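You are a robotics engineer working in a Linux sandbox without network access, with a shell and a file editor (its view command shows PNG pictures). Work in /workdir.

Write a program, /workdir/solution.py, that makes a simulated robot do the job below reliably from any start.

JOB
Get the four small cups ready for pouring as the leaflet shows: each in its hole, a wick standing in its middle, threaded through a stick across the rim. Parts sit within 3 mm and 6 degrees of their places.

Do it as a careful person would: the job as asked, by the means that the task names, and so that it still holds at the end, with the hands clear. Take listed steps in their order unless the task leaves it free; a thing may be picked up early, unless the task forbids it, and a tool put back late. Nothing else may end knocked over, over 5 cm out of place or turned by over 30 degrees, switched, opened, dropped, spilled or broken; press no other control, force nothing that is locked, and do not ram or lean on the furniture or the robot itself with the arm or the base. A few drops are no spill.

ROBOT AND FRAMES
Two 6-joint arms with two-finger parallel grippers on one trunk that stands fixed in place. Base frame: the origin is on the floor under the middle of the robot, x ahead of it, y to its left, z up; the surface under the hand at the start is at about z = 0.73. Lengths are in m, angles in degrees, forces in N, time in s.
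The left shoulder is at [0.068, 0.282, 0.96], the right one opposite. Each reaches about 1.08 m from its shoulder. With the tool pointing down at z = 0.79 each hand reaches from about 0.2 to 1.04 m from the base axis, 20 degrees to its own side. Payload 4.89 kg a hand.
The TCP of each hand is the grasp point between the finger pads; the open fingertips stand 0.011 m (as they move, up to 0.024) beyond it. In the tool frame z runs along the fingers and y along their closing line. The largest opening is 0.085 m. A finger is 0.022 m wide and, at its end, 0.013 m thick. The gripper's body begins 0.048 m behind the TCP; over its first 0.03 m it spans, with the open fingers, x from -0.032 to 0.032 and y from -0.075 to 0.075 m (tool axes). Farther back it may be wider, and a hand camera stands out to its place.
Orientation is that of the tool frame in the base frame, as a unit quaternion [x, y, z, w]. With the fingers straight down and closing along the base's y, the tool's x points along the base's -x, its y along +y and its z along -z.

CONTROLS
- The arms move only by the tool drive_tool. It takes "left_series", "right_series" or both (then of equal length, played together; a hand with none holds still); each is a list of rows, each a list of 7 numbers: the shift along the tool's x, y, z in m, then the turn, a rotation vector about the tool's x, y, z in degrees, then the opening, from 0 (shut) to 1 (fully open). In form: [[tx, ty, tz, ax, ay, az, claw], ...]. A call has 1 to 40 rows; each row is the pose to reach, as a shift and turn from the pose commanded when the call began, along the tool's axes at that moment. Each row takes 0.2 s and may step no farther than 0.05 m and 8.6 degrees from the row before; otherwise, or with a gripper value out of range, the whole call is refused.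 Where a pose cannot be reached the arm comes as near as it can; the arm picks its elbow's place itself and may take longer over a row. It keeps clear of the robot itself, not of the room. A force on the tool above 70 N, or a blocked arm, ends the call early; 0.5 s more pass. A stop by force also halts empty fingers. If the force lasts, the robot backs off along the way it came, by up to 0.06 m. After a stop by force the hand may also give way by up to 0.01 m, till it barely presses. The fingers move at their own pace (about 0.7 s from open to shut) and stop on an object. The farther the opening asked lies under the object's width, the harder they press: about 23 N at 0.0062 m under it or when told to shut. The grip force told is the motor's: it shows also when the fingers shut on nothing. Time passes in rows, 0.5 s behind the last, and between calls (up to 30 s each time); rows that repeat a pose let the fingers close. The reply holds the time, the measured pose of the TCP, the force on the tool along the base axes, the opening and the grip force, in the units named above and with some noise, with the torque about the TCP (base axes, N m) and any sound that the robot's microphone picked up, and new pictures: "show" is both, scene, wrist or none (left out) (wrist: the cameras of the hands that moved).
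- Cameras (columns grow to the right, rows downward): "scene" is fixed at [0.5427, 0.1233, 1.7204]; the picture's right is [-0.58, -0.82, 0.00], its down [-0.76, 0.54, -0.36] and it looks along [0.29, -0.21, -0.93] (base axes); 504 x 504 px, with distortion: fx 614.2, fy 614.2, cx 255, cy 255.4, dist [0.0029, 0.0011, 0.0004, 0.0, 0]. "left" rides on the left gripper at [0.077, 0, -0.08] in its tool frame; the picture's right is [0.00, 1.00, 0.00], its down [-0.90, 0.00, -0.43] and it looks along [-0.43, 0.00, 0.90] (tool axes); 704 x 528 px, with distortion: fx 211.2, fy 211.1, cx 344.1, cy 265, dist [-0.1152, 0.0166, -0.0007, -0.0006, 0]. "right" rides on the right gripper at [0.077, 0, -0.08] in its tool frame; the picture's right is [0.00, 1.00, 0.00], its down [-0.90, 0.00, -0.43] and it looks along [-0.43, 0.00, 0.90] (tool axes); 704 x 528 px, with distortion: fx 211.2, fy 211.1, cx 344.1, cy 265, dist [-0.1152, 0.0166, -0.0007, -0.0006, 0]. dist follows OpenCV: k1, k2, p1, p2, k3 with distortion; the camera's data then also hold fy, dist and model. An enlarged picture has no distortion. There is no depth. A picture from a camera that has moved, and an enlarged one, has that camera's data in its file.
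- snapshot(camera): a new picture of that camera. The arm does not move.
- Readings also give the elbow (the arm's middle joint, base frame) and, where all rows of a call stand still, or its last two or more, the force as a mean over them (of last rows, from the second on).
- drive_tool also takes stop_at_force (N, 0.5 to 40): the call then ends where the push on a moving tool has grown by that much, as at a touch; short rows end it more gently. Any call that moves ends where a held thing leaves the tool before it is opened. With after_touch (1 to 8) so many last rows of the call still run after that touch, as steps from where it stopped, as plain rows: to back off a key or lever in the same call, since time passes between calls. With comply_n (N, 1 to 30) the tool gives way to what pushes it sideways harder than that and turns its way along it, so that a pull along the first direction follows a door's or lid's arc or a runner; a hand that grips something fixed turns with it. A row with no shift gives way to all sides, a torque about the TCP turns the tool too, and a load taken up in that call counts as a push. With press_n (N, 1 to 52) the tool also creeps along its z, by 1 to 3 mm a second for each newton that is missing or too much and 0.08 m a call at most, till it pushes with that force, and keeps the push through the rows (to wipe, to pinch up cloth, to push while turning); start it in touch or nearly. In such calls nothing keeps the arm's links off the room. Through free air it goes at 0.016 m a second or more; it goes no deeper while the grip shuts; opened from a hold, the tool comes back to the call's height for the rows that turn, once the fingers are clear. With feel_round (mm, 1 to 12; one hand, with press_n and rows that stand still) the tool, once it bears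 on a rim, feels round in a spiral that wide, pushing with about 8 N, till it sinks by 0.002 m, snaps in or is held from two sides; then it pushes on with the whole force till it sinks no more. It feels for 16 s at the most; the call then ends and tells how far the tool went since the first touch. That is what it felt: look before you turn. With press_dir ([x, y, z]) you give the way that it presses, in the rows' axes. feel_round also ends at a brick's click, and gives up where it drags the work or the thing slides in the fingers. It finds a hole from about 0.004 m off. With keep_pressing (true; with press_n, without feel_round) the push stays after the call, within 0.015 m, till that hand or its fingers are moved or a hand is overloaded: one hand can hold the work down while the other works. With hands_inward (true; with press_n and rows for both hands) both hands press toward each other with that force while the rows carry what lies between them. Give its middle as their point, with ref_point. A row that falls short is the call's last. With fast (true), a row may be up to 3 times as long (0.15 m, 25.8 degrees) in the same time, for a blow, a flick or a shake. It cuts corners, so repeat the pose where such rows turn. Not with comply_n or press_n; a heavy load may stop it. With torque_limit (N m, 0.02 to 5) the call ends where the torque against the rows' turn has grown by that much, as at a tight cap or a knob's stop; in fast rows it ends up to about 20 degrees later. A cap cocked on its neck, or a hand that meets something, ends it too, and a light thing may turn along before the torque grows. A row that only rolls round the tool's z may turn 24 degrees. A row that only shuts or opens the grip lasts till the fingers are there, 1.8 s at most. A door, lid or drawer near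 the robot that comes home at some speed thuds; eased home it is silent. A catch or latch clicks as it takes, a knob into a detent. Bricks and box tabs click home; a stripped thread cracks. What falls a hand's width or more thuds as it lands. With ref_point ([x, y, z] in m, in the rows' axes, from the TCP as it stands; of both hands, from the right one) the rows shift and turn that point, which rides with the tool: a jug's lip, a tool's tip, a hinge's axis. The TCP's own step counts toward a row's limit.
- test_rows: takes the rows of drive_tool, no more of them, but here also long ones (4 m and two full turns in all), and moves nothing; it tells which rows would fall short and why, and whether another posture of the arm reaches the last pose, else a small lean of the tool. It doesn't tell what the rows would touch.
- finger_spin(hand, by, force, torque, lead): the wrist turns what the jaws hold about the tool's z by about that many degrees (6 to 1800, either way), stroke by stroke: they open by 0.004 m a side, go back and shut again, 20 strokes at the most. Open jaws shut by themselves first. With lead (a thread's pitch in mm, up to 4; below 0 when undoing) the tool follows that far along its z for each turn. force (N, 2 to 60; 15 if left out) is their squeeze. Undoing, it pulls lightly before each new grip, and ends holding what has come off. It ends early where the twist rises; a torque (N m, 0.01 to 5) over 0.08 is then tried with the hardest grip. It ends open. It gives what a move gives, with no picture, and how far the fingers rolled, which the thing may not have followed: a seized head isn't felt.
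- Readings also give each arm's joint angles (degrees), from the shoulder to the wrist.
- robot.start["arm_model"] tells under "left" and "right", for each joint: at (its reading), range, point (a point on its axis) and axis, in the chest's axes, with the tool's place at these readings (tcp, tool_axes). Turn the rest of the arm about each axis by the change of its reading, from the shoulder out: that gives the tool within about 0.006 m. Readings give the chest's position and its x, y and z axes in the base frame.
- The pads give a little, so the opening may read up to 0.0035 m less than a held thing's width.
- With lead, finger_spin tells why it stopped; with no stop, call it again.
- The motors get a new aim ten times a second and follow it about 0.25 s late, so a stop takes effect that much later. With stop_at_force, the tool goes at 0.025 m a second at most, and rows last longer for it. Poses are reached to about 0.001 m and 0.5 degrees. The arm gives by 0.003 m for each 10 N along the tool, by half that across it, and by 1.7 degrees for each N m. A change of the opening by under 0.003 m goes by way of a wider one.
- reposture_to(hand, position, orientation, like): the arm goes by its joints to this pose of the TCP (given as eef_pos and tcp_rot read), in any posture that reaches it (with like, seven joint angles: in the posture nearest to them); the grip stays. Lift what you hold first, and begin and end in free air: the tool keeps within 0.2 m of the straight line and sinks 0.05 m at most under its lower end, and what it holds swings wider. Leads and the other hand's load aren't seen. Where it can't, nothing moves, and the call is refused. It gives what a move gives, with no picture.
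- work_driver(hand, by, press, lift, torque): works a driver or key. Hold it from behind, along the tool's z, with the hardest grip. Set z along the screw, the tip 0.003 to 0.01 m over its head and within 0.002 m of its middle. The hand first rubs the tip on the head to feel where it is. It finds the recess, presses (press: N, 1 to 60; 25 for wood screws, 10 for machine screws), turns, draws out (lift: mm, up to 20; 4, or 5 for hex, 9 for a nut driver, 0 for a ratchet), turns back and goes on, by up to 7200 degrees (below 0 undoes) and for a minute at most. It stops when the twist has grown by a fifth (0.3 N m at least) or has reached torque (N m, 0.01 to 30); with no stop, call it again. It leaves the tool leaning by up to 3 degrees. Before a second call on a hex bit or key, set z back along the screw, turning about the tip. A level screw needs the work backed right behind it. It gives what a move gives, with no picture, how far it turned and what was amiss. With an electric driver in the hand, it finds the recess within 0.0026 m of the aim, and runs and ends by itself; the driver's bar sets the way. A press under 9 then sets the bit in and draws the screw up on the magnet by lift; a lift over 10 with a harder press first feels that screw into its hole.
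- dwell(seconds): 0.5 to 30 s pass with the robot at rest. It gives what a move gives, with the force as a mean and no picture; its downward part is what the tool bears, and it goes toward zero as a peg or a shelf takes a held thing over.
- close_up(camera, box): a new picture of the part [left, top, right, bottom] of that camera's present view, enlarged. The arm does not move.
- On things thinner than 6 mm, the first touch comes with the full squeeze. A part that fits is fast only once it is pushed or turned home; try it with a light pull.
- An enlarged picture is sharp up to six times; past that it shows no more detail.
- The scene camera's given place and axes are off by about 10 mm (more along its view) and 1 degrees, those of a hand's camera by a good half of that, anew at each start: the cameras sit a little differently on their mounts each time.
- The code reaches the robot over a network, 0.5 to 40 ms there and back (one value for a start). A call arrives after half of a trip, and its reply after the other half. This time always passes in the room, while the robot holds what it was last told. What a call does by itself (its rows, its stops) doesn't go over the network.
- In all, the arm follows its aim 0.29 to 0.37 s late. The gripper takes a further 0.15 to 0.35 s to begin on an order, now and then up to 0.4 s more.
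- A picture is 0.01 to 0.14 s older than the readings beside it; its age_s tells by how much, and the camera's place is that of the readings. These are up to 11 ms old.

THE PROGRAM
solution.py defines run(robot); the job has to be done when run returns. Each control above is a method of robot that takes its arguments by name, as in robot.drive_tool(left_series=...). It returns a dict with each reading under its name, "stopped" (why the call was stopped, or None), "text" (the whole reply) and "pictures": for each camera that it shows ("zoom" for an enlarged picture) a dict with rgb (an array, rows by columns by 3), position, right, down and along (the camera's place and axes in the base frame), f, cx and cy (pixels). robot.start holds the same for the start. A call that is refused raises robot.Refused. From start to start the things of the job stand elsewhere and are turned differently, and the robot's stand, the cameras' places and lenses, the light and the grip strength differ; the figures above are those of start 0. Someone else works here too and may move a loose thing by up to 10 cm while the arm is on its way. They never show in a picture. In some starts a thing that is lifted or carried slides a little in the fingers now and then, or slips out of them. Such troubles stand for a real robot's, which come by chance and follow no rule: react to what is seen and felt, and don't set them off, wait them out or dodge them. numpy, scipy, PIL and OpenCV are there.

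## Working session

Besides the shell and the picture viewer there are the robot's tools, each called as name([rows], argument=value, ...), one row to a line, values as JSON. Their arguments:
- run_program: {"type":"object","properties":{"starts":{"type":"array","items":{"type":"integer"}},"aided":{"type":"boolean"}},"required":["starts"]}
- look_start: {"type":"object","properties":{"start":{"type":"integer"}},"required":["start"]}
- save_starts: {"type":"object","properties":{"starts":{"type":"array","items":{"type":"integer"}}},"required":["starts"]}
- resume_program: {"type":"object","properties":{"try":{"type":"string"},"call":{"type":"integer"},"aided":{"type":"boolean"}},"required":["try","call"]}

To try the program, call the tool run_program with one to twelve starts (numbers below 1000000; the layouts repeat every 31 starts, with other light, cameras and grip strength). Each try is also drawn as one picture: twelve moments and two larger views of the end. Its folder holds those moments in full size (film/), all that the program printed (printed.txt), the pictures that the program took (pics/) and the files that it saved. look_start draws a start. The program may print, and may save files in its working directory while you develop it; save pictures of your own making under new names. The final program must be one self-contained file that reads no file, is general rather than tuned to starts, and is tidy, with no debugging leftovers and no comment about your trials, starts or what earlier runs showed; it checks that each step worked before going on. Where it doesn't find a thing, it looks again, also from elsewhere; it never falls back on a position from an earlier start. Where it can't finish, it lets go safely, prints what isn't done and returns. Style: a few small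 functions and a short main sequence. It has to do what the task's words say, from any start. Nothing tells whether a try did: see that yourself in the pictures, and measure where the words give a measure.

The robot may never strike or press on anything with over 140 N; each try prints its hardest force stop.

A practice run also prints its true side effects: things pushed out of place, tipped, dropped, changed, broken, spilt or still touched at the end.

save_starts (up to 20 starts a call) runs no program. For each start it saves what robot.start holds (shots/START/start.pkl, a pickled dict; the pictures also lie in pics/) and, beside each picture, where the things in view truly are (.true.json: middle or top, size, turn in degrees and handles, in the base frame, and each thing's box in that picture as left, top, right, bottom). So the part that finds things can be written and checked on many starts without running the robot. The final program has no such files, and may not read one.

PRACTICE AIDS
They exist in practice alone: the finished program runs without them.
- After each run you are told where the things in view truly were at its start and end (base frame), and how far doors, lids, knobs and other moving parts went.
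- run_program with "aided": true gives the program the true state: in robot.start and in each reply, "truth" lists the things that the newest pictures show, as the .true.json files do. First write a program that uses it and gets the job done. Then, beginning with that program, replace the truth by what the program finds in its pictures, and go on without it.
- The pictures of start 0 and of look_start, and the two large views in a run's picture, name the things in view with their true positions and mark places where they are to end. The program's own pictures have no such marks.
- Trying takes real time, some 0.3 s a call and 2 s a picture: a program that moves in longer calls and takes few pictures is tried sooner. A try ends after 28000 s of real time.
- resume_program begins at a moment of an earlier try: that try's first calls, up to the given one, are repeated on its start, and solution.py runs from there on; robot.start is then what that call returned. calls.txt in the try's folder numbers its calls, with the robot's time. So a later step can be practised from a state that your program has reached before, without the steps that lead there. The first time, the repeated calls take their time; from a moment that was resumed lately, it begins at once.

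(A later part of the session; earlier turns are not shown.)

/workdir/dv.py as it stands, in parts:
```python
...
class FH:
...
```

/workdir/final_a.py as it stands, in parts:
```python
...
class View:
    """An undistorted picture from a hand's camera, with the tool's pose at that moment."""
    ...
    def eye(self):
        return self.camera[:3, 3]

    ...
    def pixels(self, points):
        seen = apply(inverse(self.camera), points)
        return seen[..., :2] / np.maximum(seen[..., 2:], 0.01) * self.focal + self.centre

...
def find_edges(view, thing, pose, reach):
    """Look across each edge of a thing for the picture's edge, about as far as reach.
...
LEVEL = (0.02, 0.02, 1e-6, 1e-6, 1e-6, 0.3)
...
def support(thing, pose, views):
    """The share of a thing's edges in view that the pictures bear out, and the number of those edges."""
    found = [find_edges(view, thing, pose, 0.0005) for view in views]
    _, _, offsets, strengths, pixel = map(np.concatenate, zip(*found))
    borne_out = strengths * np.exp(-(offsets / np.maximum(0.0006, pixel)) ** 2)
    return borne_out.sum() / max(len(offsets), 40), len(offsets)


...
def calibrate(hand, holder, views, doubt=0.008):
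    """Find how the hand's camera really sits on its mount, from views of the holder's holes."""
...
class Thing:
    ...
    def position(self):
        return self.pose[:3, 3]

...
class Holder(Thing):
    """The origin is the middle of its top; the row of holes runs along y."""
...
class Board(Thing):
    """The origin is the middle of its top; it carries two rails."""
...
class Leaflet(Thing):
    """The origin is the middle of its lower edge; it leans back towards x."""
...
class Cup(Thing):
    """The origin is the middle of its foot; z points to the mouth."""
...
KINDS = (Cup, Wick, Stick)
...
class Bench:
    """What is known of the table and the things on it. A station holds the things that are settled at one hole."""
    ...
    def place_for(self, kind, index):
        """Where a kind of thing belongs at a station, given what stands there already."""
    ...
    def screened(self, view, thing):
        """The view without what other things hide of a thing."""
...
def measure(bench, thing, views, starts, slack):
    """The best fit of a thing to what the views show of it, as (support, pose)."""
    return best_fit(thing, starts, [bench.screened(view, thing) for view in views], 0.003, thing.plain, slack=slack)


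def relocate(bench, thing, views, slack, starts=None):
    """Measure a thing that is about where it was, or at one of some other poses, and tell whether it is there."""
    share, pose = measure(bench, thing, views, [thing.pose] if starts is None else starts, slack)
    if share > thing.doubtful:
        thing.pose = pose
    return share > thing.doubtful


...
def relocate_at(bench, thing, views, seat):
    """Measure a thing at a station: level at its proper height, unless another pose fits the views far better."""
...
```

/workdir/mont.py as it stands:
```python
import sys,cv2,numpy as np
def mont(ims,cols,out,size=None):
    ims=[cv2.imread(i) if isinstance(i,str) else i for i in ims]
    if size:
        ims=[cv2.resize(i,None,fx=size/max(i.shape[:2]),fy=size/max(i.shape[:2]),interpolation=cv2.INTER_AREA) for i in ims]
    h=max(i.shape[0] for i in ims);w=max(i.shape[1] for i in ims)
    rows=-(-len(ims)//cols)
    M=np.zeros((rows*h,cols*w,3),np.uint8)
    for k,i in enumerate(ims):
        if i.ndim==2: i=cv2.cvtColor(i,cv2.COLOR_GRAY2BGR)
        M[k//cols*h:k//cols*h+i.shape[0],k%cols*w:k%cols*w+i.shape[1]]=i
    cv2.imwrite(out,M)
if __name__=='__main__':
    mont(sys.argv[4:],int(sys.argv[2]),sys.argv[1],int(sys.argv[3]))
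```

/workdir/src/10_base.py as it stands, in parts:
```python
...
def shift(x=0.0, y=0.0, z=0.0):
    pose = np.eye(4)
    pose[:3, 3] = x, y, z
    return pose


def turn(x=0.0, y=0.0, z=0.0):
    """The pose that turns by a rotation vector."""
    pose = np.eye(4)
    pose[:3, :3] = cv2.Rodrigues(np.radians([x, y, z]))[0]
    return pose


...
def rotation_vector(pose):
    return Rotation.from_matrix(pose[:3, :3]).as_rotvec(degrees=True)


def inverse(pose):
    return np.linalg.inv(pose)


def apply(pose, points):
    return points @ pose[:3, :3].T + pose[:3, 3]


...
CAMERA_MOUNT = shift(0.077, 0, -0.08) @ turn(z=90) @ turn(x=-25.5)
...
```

```bash
cd /workdir; cat > pv.py <<'E'
import json,glob,os,sys,cv2,numpy as np
from mont import mont
run=sys.argv[1]
fs=sorted(glob.glob(f'runs/{run}/pics/*_zoom.json'),key=lambda f:int(os.path.basename(f).split('_')[0]))
T={int(l.split()[0]):float(l.split()[1]) for l in open(f'runs/{run}/calls.txt')}
num=lambda f:int(os.path.basename(f).split('_')[0])
if len(sys.argv)==4:
    for f in fs:
        n=num(f)
        if int(sys.argv[2])<=n<=int(sys.argv[3]):
            j=json.load(open(f));print(n,int(T.get(n-1,0)),np.round(np.array(j['position'])*1000).astype(int),int(j['f']),end=' | ')
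else:
    ks=[k for a in sys.argv[4:] for k in (range(*map(int,a.split(':'))) if ':' in a else [int(a)])]
    ims=[]
    for f in fs:
        if num(f) in ks:
            im=cv2.imread(f[:-4]+'png');cv2.putText(im,'%d %ds'%(num(f),T.get(num(f)-1,0)),(8,50),0,1.8,(255,0,255),4);ims.append(im)
    mont(ims,int(sys.argv[2]),'v/a.png',int(sys.argv[3]))
E
python3 pv.py 029_start1014 330 1000
```

```text
331 611 [ 838 -163  952] 1073 | 333 615 [ 861 -238  952] 1073 | 336 620 [ 922 -253  861] 740 | 342 628 [ 921 -254  963] 643 | 344 630 [697  -6 971] 1191 | 346 637 [698  76 972] 1186 | 350 644 [660  35 959] 655 | 358 662 [725 -19 983] 494 | 360 666 [682  46 984] 506 | 362 669 [ 833 -308  950] 853 | 364 673 [ 841 -389  951] 850 | 368 685 [ 842 -335  869] 708 | 376 699 [ 835 -351  972] 615 | 378 704 [696 -86 973] 1195 | 380 708 [696  -9 972] 1191 | 383 714 [659 -43 959] 650 | 390 722 [683 -29 983] 518 | 392 725 [ 722 -101  984] 500 | 396 736 [682 -46 960] 768 | 402 745 [681 -47 984] 651 | 405 748 [792  39 909] 623 | 413 764 [670  -9 950] 1239 | 418 778 [ 669   -8 1029] 1083 | 421 784 [667  -6 987] 687 | 428 798 [680 -56 984] 546 | 430 800 [728   8 984] 526 | 432 808 [ 650 -156  952] 792 | 434 815 [ 581 -202  948] 797 | 437 821 [ 585 -217  856] 751 | 442 830 [ 582 -221  956] 680 | 444 834 [696 -87 973] 1187 | 446 839 [697  -7 972] 1189 | 449 843 [659 -49 959] 698 | 456 853 [682 -58 983] 535 | 458 855 [728   9 983] 524 | 462 864 [661 -48 939] 745 | 468 874 [660 -48 962] 651 | 472 880 [ 774 -211  890] 627 | 482 900 [672 -10 949] 1239 | 487 912 [ 671  -10 1029] 1094 | 491 919 [667  -5 987] 706 | 499 927 [681 -59 982] 534 | 501 930 [728   7 982] 517 | 504 940 [670  -6 949] 1241 | 509 951 [ 671   -6 1027] 1094 | 512 958 [669  -8 989] 710 | 522 979 [684 -59 984] 531 | 524 981 [727   8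 984] 527 | 527 984 [ 779 -233  950] 729 | 529 985 [ 756 -156  950] 744 | 532 995 [ 772 -210  869] 709 | 537 1001 [ 775 -209  962] 620 | 539 1007 [ 696 -170  972] 1194 | 541 1009 [697 -91 973] 1190 | 544 1013 [ 660 -131  959] 651 | 554 1034 [ 684 -108  984] 549 | 556 1036 [ 715 -182  984] 526 | 559 1043 [785 135 955] 990 | 561 1045 [754  62 953] 973 | 564 1052 [792  42 891] 734 | 570 1065 [792  41 980] 620 | 572 1070 [696  -8 974] 1196 | 574 1075 [695 -87 975] 1190 | 577 1079 [681 -48 980] 655 | 584 1090 [683 -57 984] 538 | 586 1096 [726  10 984] 534 | 588 1100 [685  98 982] 572 | 590 1101 [718 170 984] 552 | 592 1103 [726  90 983] 528 | 594 1110 [684  19 985] 551 | 596 1112 [727   9 986] 534 | 598 1116 [684 -58 985] 534 | 600 1120 [723 -65 981] 532 | 602 1122 [ 671 -128  980] 540 | 606 1131 [681 -47 960] 768 | 611 1139 [682 -47 982] 652 | 614 1144 [792  36 908] 627 | 625 1166 [670  -8 949] 1239 | 631 1174 [ 671   -8 1028] 1083 | 635 1178 [668  -6 988] 710 | 641 1191 [728  10 985] 530 | 643 1196 [683 -58 983] 532 | 646 1198 [670  -8 949] 1241 | 652 1209 [ 666   -8 1028] 1095 | 655 1214 [670  -6 989] 705 | 661 1222 [681 -59 982] 531 | 663 1227 [727   8 984] 528 | 665 1229 [754  64 951] 995 | 667 1233 [787 138 952] 999 | 671 1241 [792  40 890] 729 | 677 1257 [791  43 983] 620 | 679 1262 [696  -7 976] 1194 | 681 1265 [696 -86 974] 1190 | 684 1271 [679 -51 979] 655 | 696 1289 [682 -57 984] 533 | 698 1295 [727  10 985] 534 | 700 1297 [685 100 985] 584 | 702 1301 [718 172 983] 552 | 704 1303 [723  90 982] 533 | 707 1308 [684  21 983] 549 | 709 1313 [728   8 984] 524 | 711 1316 [684 -57 985] 539 | 713 1319 [723 -67 981] 531 | 715 1324 [ 671 -128  981] 540 | 718 1327 [681 -46 960] 768 | 723 1332 [681 -47 984] 652 | 726 1342 [792  37 909] 627 | 733 1354 [671  -8 949] 1239 | 738 1359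 [ 670   -8 1028] 1095 | 742 1371 [667  -4 989] 720 | 748 1383 [683 -56 984] 534 | 750 1384 [728  10 984] 523 | 753 1391 [668  -5 949] 1239 | 758 1400 [ 668   -5 1029] 1073 | 761 1409 [668  -6 988] 705 | 771 1428 [682 -58 985] 541 | 773 1431 [726   9 983] 525 | 775 1437 [755  65 952] 986 | 777 1441 [786 137 952] 989 | 780 1444 [791  43 890] 729 | 786 1454 [790  44 981] 624 | 788 1458 [696  -8 975] 1194 | 790 1460 [698 -86 974] 1187 | 793 1467 [678 -52 979] 655 | 799 1476 [683 -56 985] 539 | 801 1479 [729   9 984] 523 | 804 1481 [681 -47 960] 767 | 810 1496 [680 -46 983] 651 | 813 1501 [791  39 909] 627 | 821 1510 [671  -8 950] 1239 | 826 1523 [ 670   -9 1027] 1084 | 829 1532 [668  -5 988] 710 | 835 1544 [682 -56 981] 528 | 837 1547 [728   9 982] 523 | 840 1553 [667  -7 949] 1239 | 845 1558 [ 667   -7 1029] 1094 | 848 1567 [668  -5 989] 706 | 854 1582 [684 -57 983] 532 | 856 1585 [728   9 984] 527 | 858 1589 [755  65 952] 985 | 860 1592 [788 137 952] 988 | 864 1601 [794  40 891] 735 | 870 1610 [792  40 985] 624 | 872 1614 [698  -7 974] 1191 | 874 1616 [697 -86 975] 1186 | 877 1621 [678 -50 977] 655 | 883 1633 [683 -57 984] 535 | 885 1636 [726   9 983] 528 | 888 1642 [682 -46 960] 767 | 893 1646 [681 -45 983] 652 | 896 1652 [791  38 909] 624 | 898 1658 [793  32 910] 628 | 900 1663 [795  28 910] 628 | 911 1676 [669  -8 950] 1239 | 918 1690 [ 669   -9 1029] 1095 | 921 1698 [668  -4 990] 720 | 927 1709 [682 -59 984] 534 | 929 1714 [729   9 982] 523 | 932 1718 [670  -6 950] 1239 | 937 1733 [ 668   -6 1030] 1095 | 940 1737 [668  -8 989] 716 | 947 1748 [683 -58 983] 527 | 949 1754 [728   9 984] 523 | 951 1758 [756  65 952] 975 | 953 1760 [789 138 952] 968 | 957 1768 [791  43 870] 674 | 962 1776 [792  42 961] 578 | 964 1778 [697  -6 974] 1192 | 966 1783 [698 -85 973] 1189 | 969 1789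 [683 -47 960] 605 | 975 1799 [728   9 984] 527 | 977 1801 [682 -55 983] 536 | 980 1807 [682 -47 960] 772 | 985 1819 [682 -47 983] 655 | 988 1826 [793  37 910] 627 | 998 1837 [671  -8 949] 1239 | 
```

```bash
cd /workdir; python3 pv.py 029_start1014 4 400 376:431
```

```text
(no output)
```

View /workdir/v/a.png

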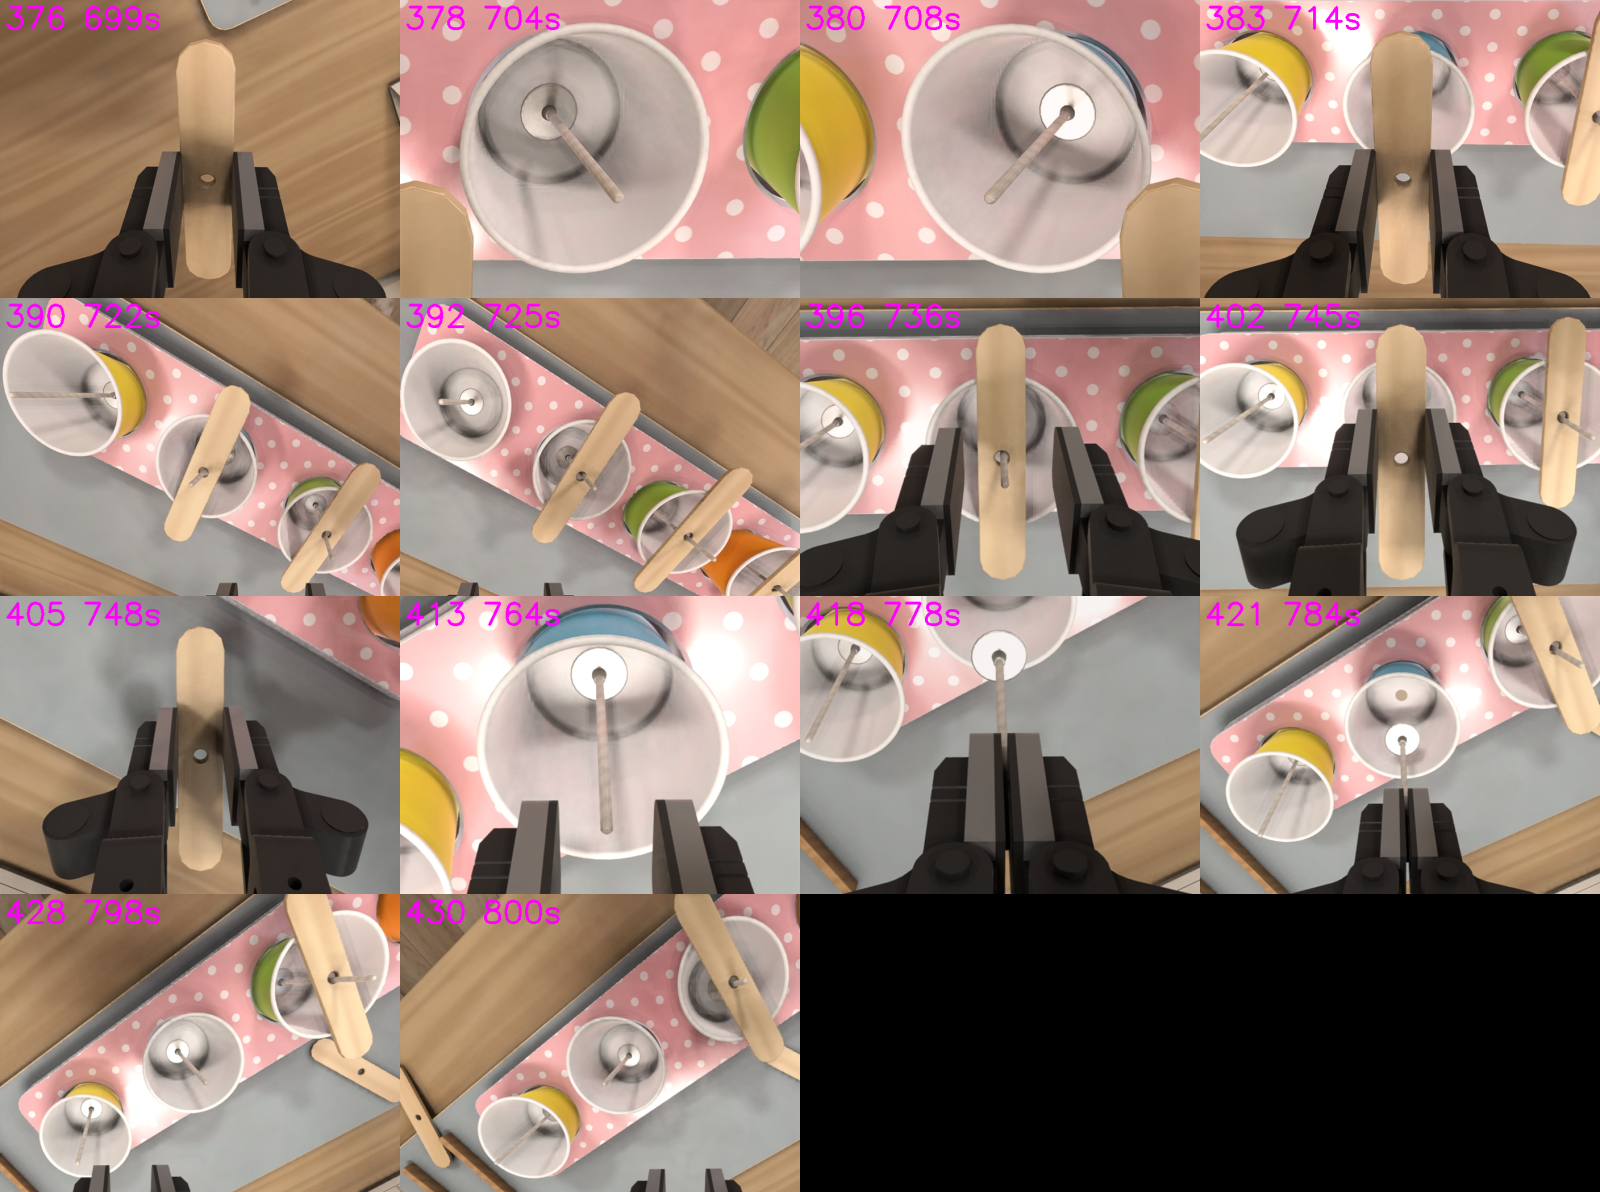

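```bash
cd /workdir; python3 pv.py 029_start1014 1 330 | tr '|' '\n' | awk '{printf "%s|",$0}' | cut -c1-5000; cat > fr.py <<'E'
# replay pictures of a final-build run
from dv import *
import json,os
class Pics:
    def __init__(s,run):
        s.run=run;s.hands={k:FH(k) for k in('left','right')}
    def view(s,n,side,width=0.028):
        f=f'/workdir/runs/{s.run}/pics/{n:03d}_zoom'
        p=json.load(open(f+'.json'));p['rgb']=cv2.imread(f+'.png')[:,:,::-1].copy()
        axes=Rotation.from_matrix(np.c_[p['right'],p['down'],p['along']])
        cam=shift(*p['position'])@turn(*axes.as_rotvec(degrees=True))
        h=s.hands[side];h.width=width
        v=View(p,h,cam@inverse(CAMERA_MOUNT));v.rgb=p['rgb'];v.index=n;v.e={};return v
E
```

```text
4 5 [ 685    0 1122] 312 | 6 10 [696 106 971] 288 | 9 16 [590  35 930] 382 | 11 18 [730  30 988] 339 | 14 27 [ 668   35 1090] 691 | 18 33 [ 697 -115  970] 287 | 20 35 [589 -46 930] 386 | 23 38 [730 -39 988] 341 | 25 40 [ 669  -44 1090] 690 | 30 47 [ 732  -55 1033] 377 | 32 49 [ 734 -205 1035] 377 | 35 51 [ 732 -355 1034] 379 | 37 59 [ 706 -356  974] 268 | 39 61 [ 704 -206  974] 270 | 42 63 [706 -55 975] 267 | 46 68 [ 734   46 1032] 386 | 48 70 [ 733  194 1032] 388 | 50 102 [ 732  345 1033] 390 | 53 106 [706 344 975] 289 | 55 108 [708 193 976] 286 | 57 110 [707  44 974] 285 | 60 111 [690 180 953] 1047 | 62 114 [713 255 953] 1037 | 64 116 [798 254 953] 1050 | 67 124 [777 175 954] 1058 | 69 126 [732 221 953] 1071 | 71 131 [751 299 954] 1059 | 74 136 [666 299 950] 1030 | 76 142 [646 222 951] 1049 | 80 152 [ 802 -111  951] 734 | 82 155 [769 -38 949] 746 | 86 163 [779 -86 906] 832 | 93 176 [779 -85 997] 689 | 97 182 [685  64 917] 520 | 104 197 [720  55 979] 495 | 106 202 [670 118 979] 504 | 110 211 [800 179 949] 788 | 112 213 [772 106 950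] 789 | 116 224 [780 157 907] 909 | 123 233 [779 157 999] 765 | 126 242 [671  72 920] 596 | 133 255 [684  22 983] 549 | 135 259 [723  92 984] 539 | 139 265 [ 799 -189  949] 738 | 141 269 [ 773 -114  949] 739 | 144 273 [ 771 -151  908] 862 | 153 291 [ 771 -149 1000] 703 | 156 300 [670 -86 920] 550 | 168 321 [682 -30 984] 521 | 170 325 [723 -99 983] 498 | 174 331 [804  98 945] 758 | 176 332 [768  28 951] 795 | 179 339 [780  76 910] 918 | 186 354 [ 778   77 1002] 771 | 190 362 [684 -74 920] 583 | 203 381 [722 -66 982] 537 | 205 385 [ 671 -128  980] 533 | 208 391 [690 217 935] 1239 | 214 403 [ 690  216 1027] 1118 | 217 409 [682 -73 988] 686 | 223 416 [724 -66 981] 529 | 226 423 [ 673 -127  980] 534 | 229 428 [778 217 939] 1241 | 241 450 [ 776  217 1028] 1118 | 244 454 [669  -6 988] 710 | 250 463 [683 -56 984] 538 | 253 470 [728   9 983] 524 | 256 475 [732 265 935] 1239 | 261 481 [ 733  264 1029] 1132 | 264 489 [672  76 989] 715 | 271 505 [723  90 983] 533 | 273 510 [684  22 984] 553 | 276 514 [645 265 936] 1239 | 281 519 [ 648  265 1029] 1130 | 285 530 [668 158 989] 709 | 294 543 [686  98 984] 574 | 296 547 [718 171 985] 556 | 300 557 [ 708 -321  942] 1028 | 302 561 [ 718 -400  943] 1016 | 305 568 [ 773 -438  854] 714 | 310 573 [ 774 -440  952] 634 | 313 576 [695  80 970] 1194 | 315 583 [680 159 969] 1128 | 318 589 [659 122 956] 642 | 326 600 [671 118 979] 505 | 328 606 [721  57 981] 494 | |
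```

```bash
cd /workdir; cat > t32.py <<'E'
from fr import *
P=Pics('029_start1014')
b=Bench.__new__(Bench);b.hands=list(P.hands.values());b.holder,b.board,b.leaflet=Holder(),Board(),Leaflet();b.loose=[];b.stations=[{} for _ in range(4)];b.at_work=None
for side,ks in(('left',(6,9,11,14)),('right',(18,20,23,25))):
    V=[P.view(k,side,0.085) for k in ks];h=P.hands[side]
    b.holder.pose=shift(0.737,-0.005,0.767)
    pose=calibrate(h,b.holder,V);print(side,pp(pose),support(b.holder,pose,V),h.mount_error[:3,3]*1000,rotation_vector(h.mount_error));h.hp=pose
def insp(side,ks,index,kinds):
    V=[P.view(k,side) for k in ks];b.holder.pose=P.hands[side].hp;b.loose=[];b.stations=[{} for _ in range(4)]
    seat=b.place_for(Cup,index)
    T=[(Cup('blue') if k is Cup else k()) for k in kinds]
    for t in T: t.pose=seat@shift(z=t.rise)
    b.loose=list(T)
    relocate(b,b.holder,V,LEVEL);seat2=b.place_for(Cup,index)
    print(side,ks,'holder moved',(seat2-seat)[:3,3]*1000)
    for t in sorted(T,key=lambda t:not isinstance(t,Stick)):
        level = shift(*t.position[:2], seat[2, 3] + t.rise)
        s1=measure(b,t,V,[level],LEVEL);s2=measure(b,t,V,t.jolted,t.slack)
        ok=relocate_at(b,t,V,seat)
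        print('  ',t.name,ok,'%.2f %.2f'%(s1[0],s2[0]),(t.middle-seat2[:3,3])*1000,pp(t.pose))
    return V,T
if __name__=='__main__':
    ims=[]
    for side,ks,kinds in(('right',(378,380),(Cup,Wick)),('right',(390,392),KINDS),('right',(428,430),(Cup,Wick)),('right',(456,458),KINDS),('right',(499,501),(Cup,Wick)),('right',(522,524),(Cup,Wick))):
      for side in ('left','right'):
        V,T=insp(side,ks,2,kinds)
E
python3 t32.py
```

```text
left 737.3 -5.4 767.8 yaw -0.02 tilt 0.0 (np.float64(0.7090329590118446), 1078) [ -3.1    4.58 -10.32] [0.11 0.36 0.48]
right 736.7 -5.3 766.8 yaw -0.18 tilt 0.0 (np.float64(0.6597892231568967), 1034) [ 3.79 -2.44  0.77] [ 0.03 -0.4  -0.07]
left (378, 380) holder moved [0. 0. 0.]
   blue cup True 0.26 0.51 [-0.97 -3.47 42.63] 735.6 -49.9 759.5 yaw -0.04 tilt 1.7
   wick True 0.48 0.59 [ 1.07 -2.4  42.55] 738.4 -48.8 756.6 yaw -0.03 tilt 0.8
right (378, 380) holder moved [0.2  0.13 0.  ]
   blue cup True 0.53 0.59 [-1.13 -0.22 31.  ] 735.6 -46.9 746.9 yaw -0.18 tilt 0.0
   wick True 0.82 0.82 [-1.65 -0.21 38.75] 735.1 -46.9 751.9 yaw -0.18 tilt 0.0
left (390, 392) holder moved [0. 0. 0.]
   stick True 0.28 0.74 [ 2.2  -3.56 75.99] 739.5 -50.4 823.8 yaw -0.15 tilt 1.2
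   blue cup True 0.31 0.60 [ 1.87 -2.46 41.61] 740.2 -49.8 758.5 yaw -0.03 tilt 2.0
   wick True 0.42 0.56 [ 1.65 -0.75 39.92] 738.6 -47.6 754.0 yaw -0.03 tilt 0.7
right (390, 392) holder moved [-0.04  0.07 -0.  ]
   stick True 0.77 0.77 [-0.74 -0.83 63.5 ] 735.7 -47.6 810.4 yaw -0.11 tilt 0.0
   blue cup True 0.52 0.62 [-0.11  1.52 29.82] 737.1 -42.5 745.9 yaw 0.38 tilt 5.1
   wick True 0.74 0.79 [-1.2  -0.26 38.75] 735.3 -47.0 751.9 yaw -0.18 tilt 0.0
left (428, 430) holder moved [ 0.26 -0.1  -0.  ]
   blue cup True 0.57 0.63 [-1.19  0.13 31.  ] 736.4 -46.9 747.9 yaw -0.02 tilt 0.0
   wick True 0.74 0.76 [-0.33 -1.04 38.75] 737.2 -48.0 752.9 yaw -0.02 tilt 0.0
right (428, 430) holder moved [0. 0. 0.]
   blue cup True 0.25 0.61 [ 0.39  3.72 18.22] 735.8 -42.2 734.2 yaw -0.65 tilt 2.7
   wick True 0.43 0.64 [ 1.82  2.65 32.01] 738.1 -44.6 745.2 yaw -0.20 tilt 0.9
left (456, 458) holder moved [ 0.17 -0.03 -0.  ]
   stick True 0.68 0.74 [ 0.06 -1.13 63.5 ] 737.6 -48.0 811.4 yaw -0.25 tilt 0.0
   blue cup True 0.56 0.64 [-1.64  0.71 30.04] 734.8 -44.6 746.9 yaw 0.03 tilt 3.6
   wick True 0.72 0.74 [-0.3  -1.03 38.75] 737.2 -47.9 752.9 yaw -0.02 tilt 0.0
right (456, 458) holder moved [0. 0. 0.]
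   stick True 0.27 0.73 [ 3.05  2.7  51.06] 739.6 -44.1 798.0 yaw -0.02 tilt 7.2
   blue cup True 0.23 0.63 [ 0.31  3.81 18.14] 735.6 -42.0 734.1 yaw -0.05 tilt 3.0
   wick True 0.38 0.62 [ 2.03  1.1  18.48] 738.3 -46.2 731.7 yaw -0.19 tilt 1.0
left (499, 501) holder moved [ 0.25  0.   -0.  ]
   blue cup True 0.57 0.63 [-1.19  0.34 31.  ] 736.4 -46.5 747.9 yaw -0.02 tilt 0.0
   wick True 0.73 0.75 [-2.09  1.53 38.75] 735.5 -45.3 752.9 yaw -0.02 tilt 0.0
right (499, 501) holder moved [0. 0. 0.]
   blue cup True 0.26 0.62 [ 0.53  4.13 18.27] 735.9 -41.8 734.2 yaw -0.72 tilt 2.7
   wick True 0.29 0.56 [ 0.36  4.07 23.73] 736.4 -42.4 736.9 yaw -0.16 tilt 0.9
left (522, 524) holder moved [ 0.36  0.02 -0.  ]
   blue cup True 0.55 0.60 [-1.09 -0.36 31.  ] 736.6 -47.2 747.9 yaw -0.02 tilt 0.0
   wick True 0.76 0.77 [-0.94 -0.02 38.75] 736.7 -46.9 752.9 yaw -0.02 tilt 0.0
right (522, 524) holder moved [0. 0. 0.]
   blue cup True 0.27 0.61 [ 0.43  3.7  18.74] 735.8 -42.3 734.7 yaw -0.61 tilt 2.6
   wick True 0.45 0.73 [ 1.35  3.8  27.76] 737.6 -43.4 741.0 yaw -0.20 tilt 0.9
```

```bash
cd /workdir; cat > t33.py <<'E'
from t32 import *
ims=[]
for side,ks in(('right',(390,392)),('left',(456,458))):
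    V,T=insp(side,ks,2,KINDS)
    c=T[0];seat=b.place_for(Cup,2)
    lv=Cup('blue',measure(b,c,V,[seat],LEVEL)[1])
    for v in V:
        for t in (lv,c):
            s=b.screened(v,c)
            pts,n,off,st,px=find_edges(s,t,t.pose,0.0005)
            good=st*np.exp(-(off/np.maximum(.0006,px))**2)
            S=3;im=cv2.resize(v.rgb[:,:,::-1],None,fx=S,fy=S,interpolation=cv2.INTER_CUBIC).copy()
            U=(v.pixels(pts)+.5)*S-.5
            for u,g in zip(U,good): cv2.circle(im,tuple(int(round(a*16)) for a in u),40,(0,int(255*g),int(255*(1-g))),-1,cv2.LINE_AA,4)
            m=U.mean(0).astype(int);ims.append(im[max(m[1]-380,0):m[1]+380,max(m[0]-380,0):m[0]+380])
mont(ims,4,'v/a.png',450)
E
python3 t33.py >/dev/null
```

```text
(no output)
```

View /workdir/v/a.png

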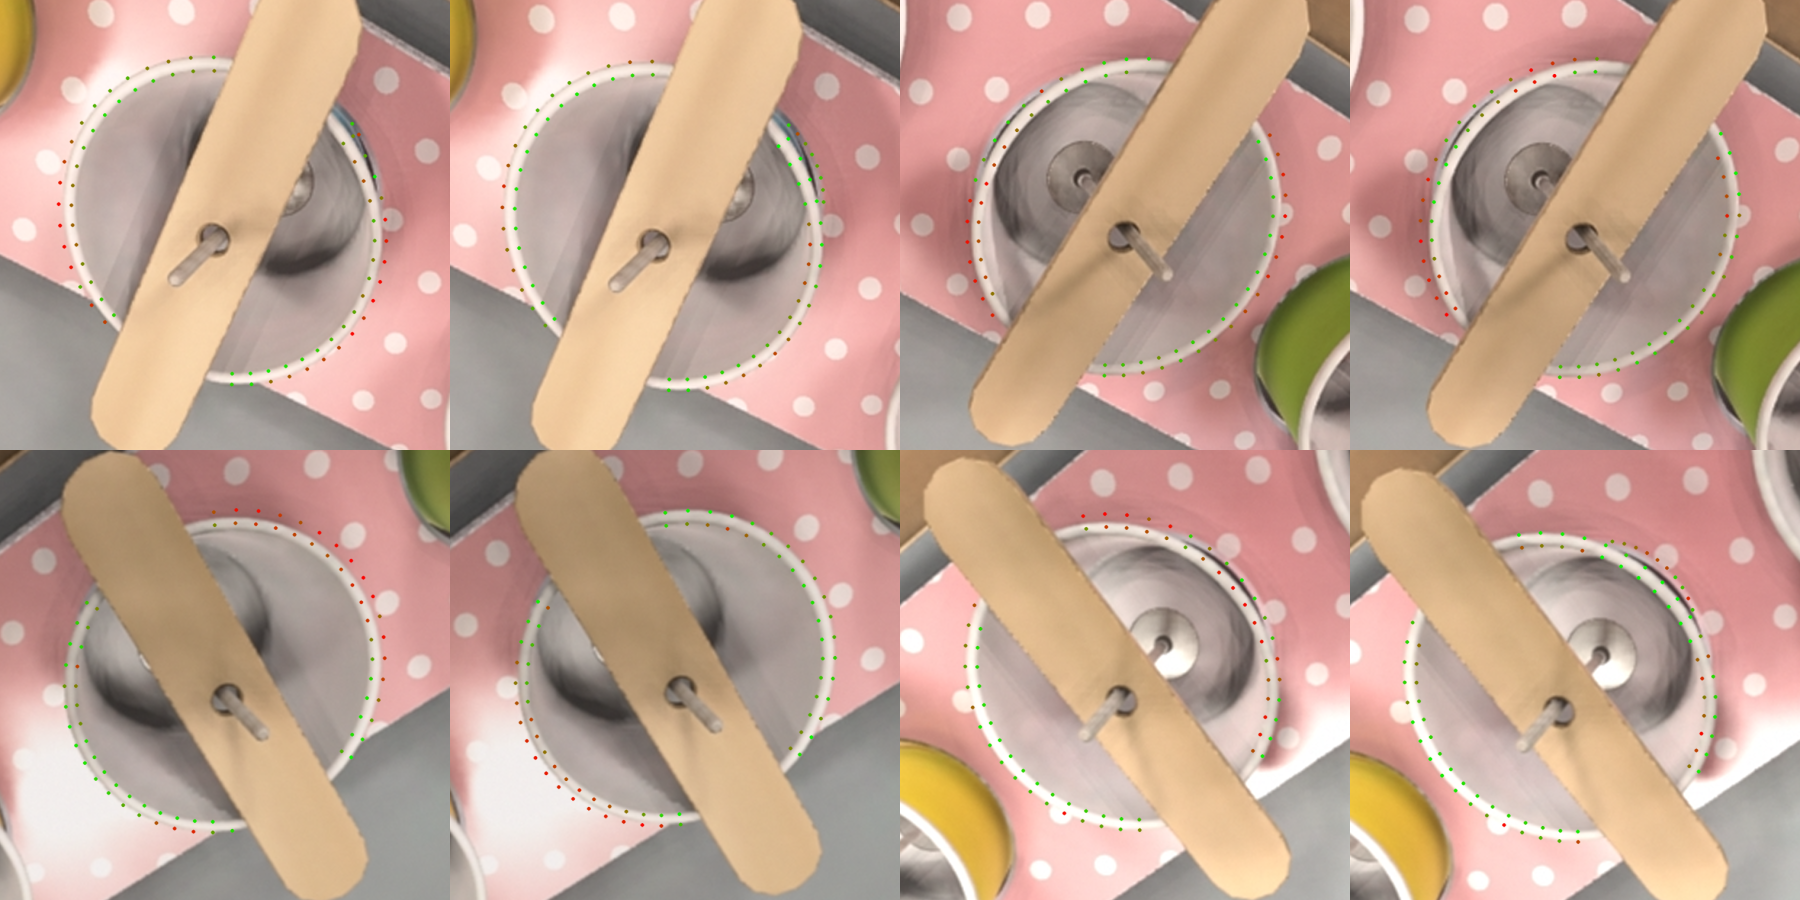

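```bash
cd /workdir; cat > t34.py <<'E'
from t32 import *
def shape(c,V,bb=None):
    rows=[];offs=[];w=[]
    for v in V:
        s=bb.screened(v,c) if bb else v
        pts,n,off,st,px=find_edges(s,c,c.pose,0.0007)
        loc=apply(inverse(c.pose),pts);k=loc[:,2]>0.058
        a=np.arctan2(loc[k,1],loc[k,0]);out=np.c_[np.cos(a),np.sin(a),0*a]@c.pose[:3,:3].T
        d=np.sum(out*n[k],1)
        rows.append(np.c_[d,d*np.cos(2*a),d*np.sin(2*a),n[k,0],n[k,1],np.ones(k.sum())]);offs.append(off[k]);w.append(st[k])
    A,o,w=map(np.concatenate,(rows,offs,w));x=np.zeros(6)
    for _ in range(6):
        ww=w/(1+((o-A@x)/0.0003)**2);x=np.linalg.solve(A.T*ww@A+1e-6*np.eye(6),A.T*ww@o)
    return 'dr %.2f oval %.2f along %.0f bead %.2f'%(x[0]*1e3,np.hypot(x[1],x[2])*1e3,np.degrees(np.arctan2(x[2],x[1]))/2,x[5]*1e3)
if __name__=='__main__':
  for side,ks,i,kinds in(('left',(104,106),0,(Cup,)),('right',(104,106),0,(Cup,)),('left',(133,135),1,(Cup,)),('right',(168,170),2,(Cup,)),('left',(203,205),3,(Cup,)),('left',(250,253),2,(Cup,Wick)),('right',(378,380),2,(Cup,Wick)),('left',(428,430),2,(Cup,Wick)),('left',(522,524),2,(Cup,Wick)),('right',(344,346),1,(Cup,Wick))):
    V,T=insp(side,ks,i,kinds);c=T[0];c.pose=measure(b,c,V,[b.place_for(Cup,i)],LEVEL)[1];print('=====',i,shape(c,V,b))
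E
python3 t34.py
```

```text
left 737.3 -5.4 767.8 yaw -0.02 tilt 0.0 (np.float64(0.7090329590118446), 1078) [ -3.1    4.58 -10.32] [0.11 0.36 0.48]
right 736.7 -5.3 766.8 yaw -0.18 tilt 0.0 (np.float64(0.6597892231568967), 1034) [ 3.79 -2.44  0.77] [ 0.03 -0.4  -0.07]
left (104, 106) holder moved [0. 0. 0.]
   blue cup True 0.31 0.62 [ 0.25 -2.8  43.43] 736.9 116.6 760.3 yaw 0.14 tilt 1.5
===== 0 dr 0.30 oval 0.27 along 11 bead 0.03
right (104, 106) holder moved [-0.74 -0.15 -0.  ]
   blue cup True 0.67 0.67 [-0.75 -0.21 31.  ] 735.6 118.9 746.9 yaw -0.18 tilt 0.0
===== 0 dr 0.04 oval 0.08 along -37 bead -0.20
left (133, 135) holder moved [ 0.12 -0.28 -0.  ]
   blue cup True 0.70 0.70 [-0.31 -0.11 31.  ] 737.2 35.7 747.9 yaw -0.02 tilt 0.0
===== 1 dr 0.07 oval 0.03 along -51 bead -0.17
right (168, 170) holder moved [ 0.01  0.03 -0.  ]
   blue cup True 0.55 0.61 [-0.8   0.04 31.  ] 735.7 -46.7 746.9 yaw -0.18 tilt 0.0
===== 2 dr -0.34 oval 0.34 along 27 bead -0.24
left (203, 205) holder moved [ 0.47 -0.07 -0.  ]
   blue cup True 0.70 0.70 [ 0.56  0.35 31.  ] 738.3 -129.6 747.9 yaw -0.02 tilt 0.0
===== 3 dr 0.08 oval 0.09 along -13 bead -0.19
left (250, 253) holder moved [ 0.31 -0.14 -0.  ]
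   blue cup True 0.56 0.63 [-1.23  0.05 31.  ] 736.4 -47.0 747.9 yaw -0.02 tilt 0.0
   wick True 0.73 0.74 [-1.64 -0.23 38.75] 736.0 -47.2 752.9 yaw -0.02 tilt 0.0
===== 2 dr -0.30 oval 0.38 along 29 bead -0.19
right (378, 380) holder moved [0.2  0.13 0.  ]
   blue cup True 0.53 0.59 [-1.13 -0.22 31.  ] 735.6 -46.9 746.9 yaw -0.18 tilt 0.0
   wick True 0.82 0.82 [-1.65 -0.21 38.75] 735.1 -46.9 751.9 yaw -0.18 tilt 0.0
===== 2 dr -0.22 oval 0.28 along 28 bead -0.18
left (428, 430) holder moved [ 0.26 -0.1  -0.  ]
   blue cup True 0.57 0.63 [-1.19  0.13 31.  ] 736.4 -46.9 747.9 yaw -0.02 tilt 0.0
   wick True 0.74 0.76 [-0.33 -1.04 38.75] 737.2 -48.0 752.9 yaw -0.02 tilt 0.0
===== 2 dr -0.33 oval 0.39 along 25 bead -0.21
left (522, 524) holder moved [ 0.36  0.02 -0.  ]
   blue cup True 0.55 0.60 [-1.09 -0.36 31.  ] 736.6 -47.2 747.9 yaw -0.02 tilt 0.0
   wick True 0.76 0.77 [-0.94 -0.02 38.75] 736.7 -46.9 752.9 yaw -0.02 tilt 0.0
===== 2 dr -0.28 oval 0.38 along 31 bead -0.19
right (344, 346) holder moved [-0.18  0.33  0.  ]
   blue cup True 0.59 0.63 [-0.59 -0.37 31.  ] 736.0 36.2 746.9 yaw -0.18 tilt 0.0
   wick True 0.80 0.80 [-0.37 -0.71 38.75] 736.2 35.8 751.9 yaw -0.18 tilt 0.0
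===== 1 dr 0.16 oval 0.05 along -9 bead -0.15
```

```bash
cd /workdir; python3 pv.py 029_start1014 4 450 116:136 139:171 179:191; sed -n 136,172p runs/029_start1014/calls.txt | tr '\n' '|'; echo;  sed -n 108,136p runs/029_start1014/calls.txt | tr '\n' '|'
```

```text
136 262.3 s drive_tool|137 263.7 s drive_tool|138 265.7 s drive_tool|139 267.3 s drive_tool|140 269.8 s drive_tool|141 271.4 s drive_tool|142 271.4 s close_up|143 273.3 s drive_tool|144 273.4 s close_up|145 279.6 s drive_tool|146 284.2 s drive_tool|147 284.2 s close_up|148 286.1 s drive_tool|149 286.1 s close_up|150 288.0 s drive_tool|151 291.4 s drive_tool|152 291.4 s close_up|153 293.9 s drive_tool|154 295.9 s drive_tool|155 300.6 s drive_tool|156 301.9 s drive_tool|157 304.5 s drive_tool|158 304.5 s close_up|159 307.1 s drive_tool|160 312.1 s drive_tool|161 312.1 s close_up|162 314.7 s drive_tool|163 316.1 s drive_tool|164 317.5 s drive_tool|165 318.9 s drive_tool|166 320.4 s drive_tool|167 321.8 s drive_tool|168 323.2 s drive_tool|169 325.3 s drive_tool|170 326.9 s drive_tool|171 329.4 s drive_tool|172 331.0 s drive_tool|
108 209.1 s drive_tool|109 211.6 s drive_tool|110 213.2 s drive_tool|111 213.2 s close_up|112 215.2 s drive_tool|113 215.2 s close_up|114 220.0 s drive_tool|115 224.3 s drive_tool|116 224.3 s close_up|117 226.2 s drive_tool|118 226.2 s close_up|119 228.1 s drive_tool|120 231.5 s drive_tool|121 231.5 s close_up|122 233.1 s drive_tool|123 235.3 s drive_tool|124 237.3 s drive_tool|125 242.1 s drive_tool|126 244.3 s drive_tool|127 246.9 s drive_tool|128 246.9 s close_up|129 249.1 s drive_tool|130 254.1 s drive_tool|131 254.2 s close_up|132 255.5 s drive_tool|133 258.0 s drive_tool|134 259.4 s drive_tool|135 260.8 s drive_tool|136 262.3 s drive_tool|
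```

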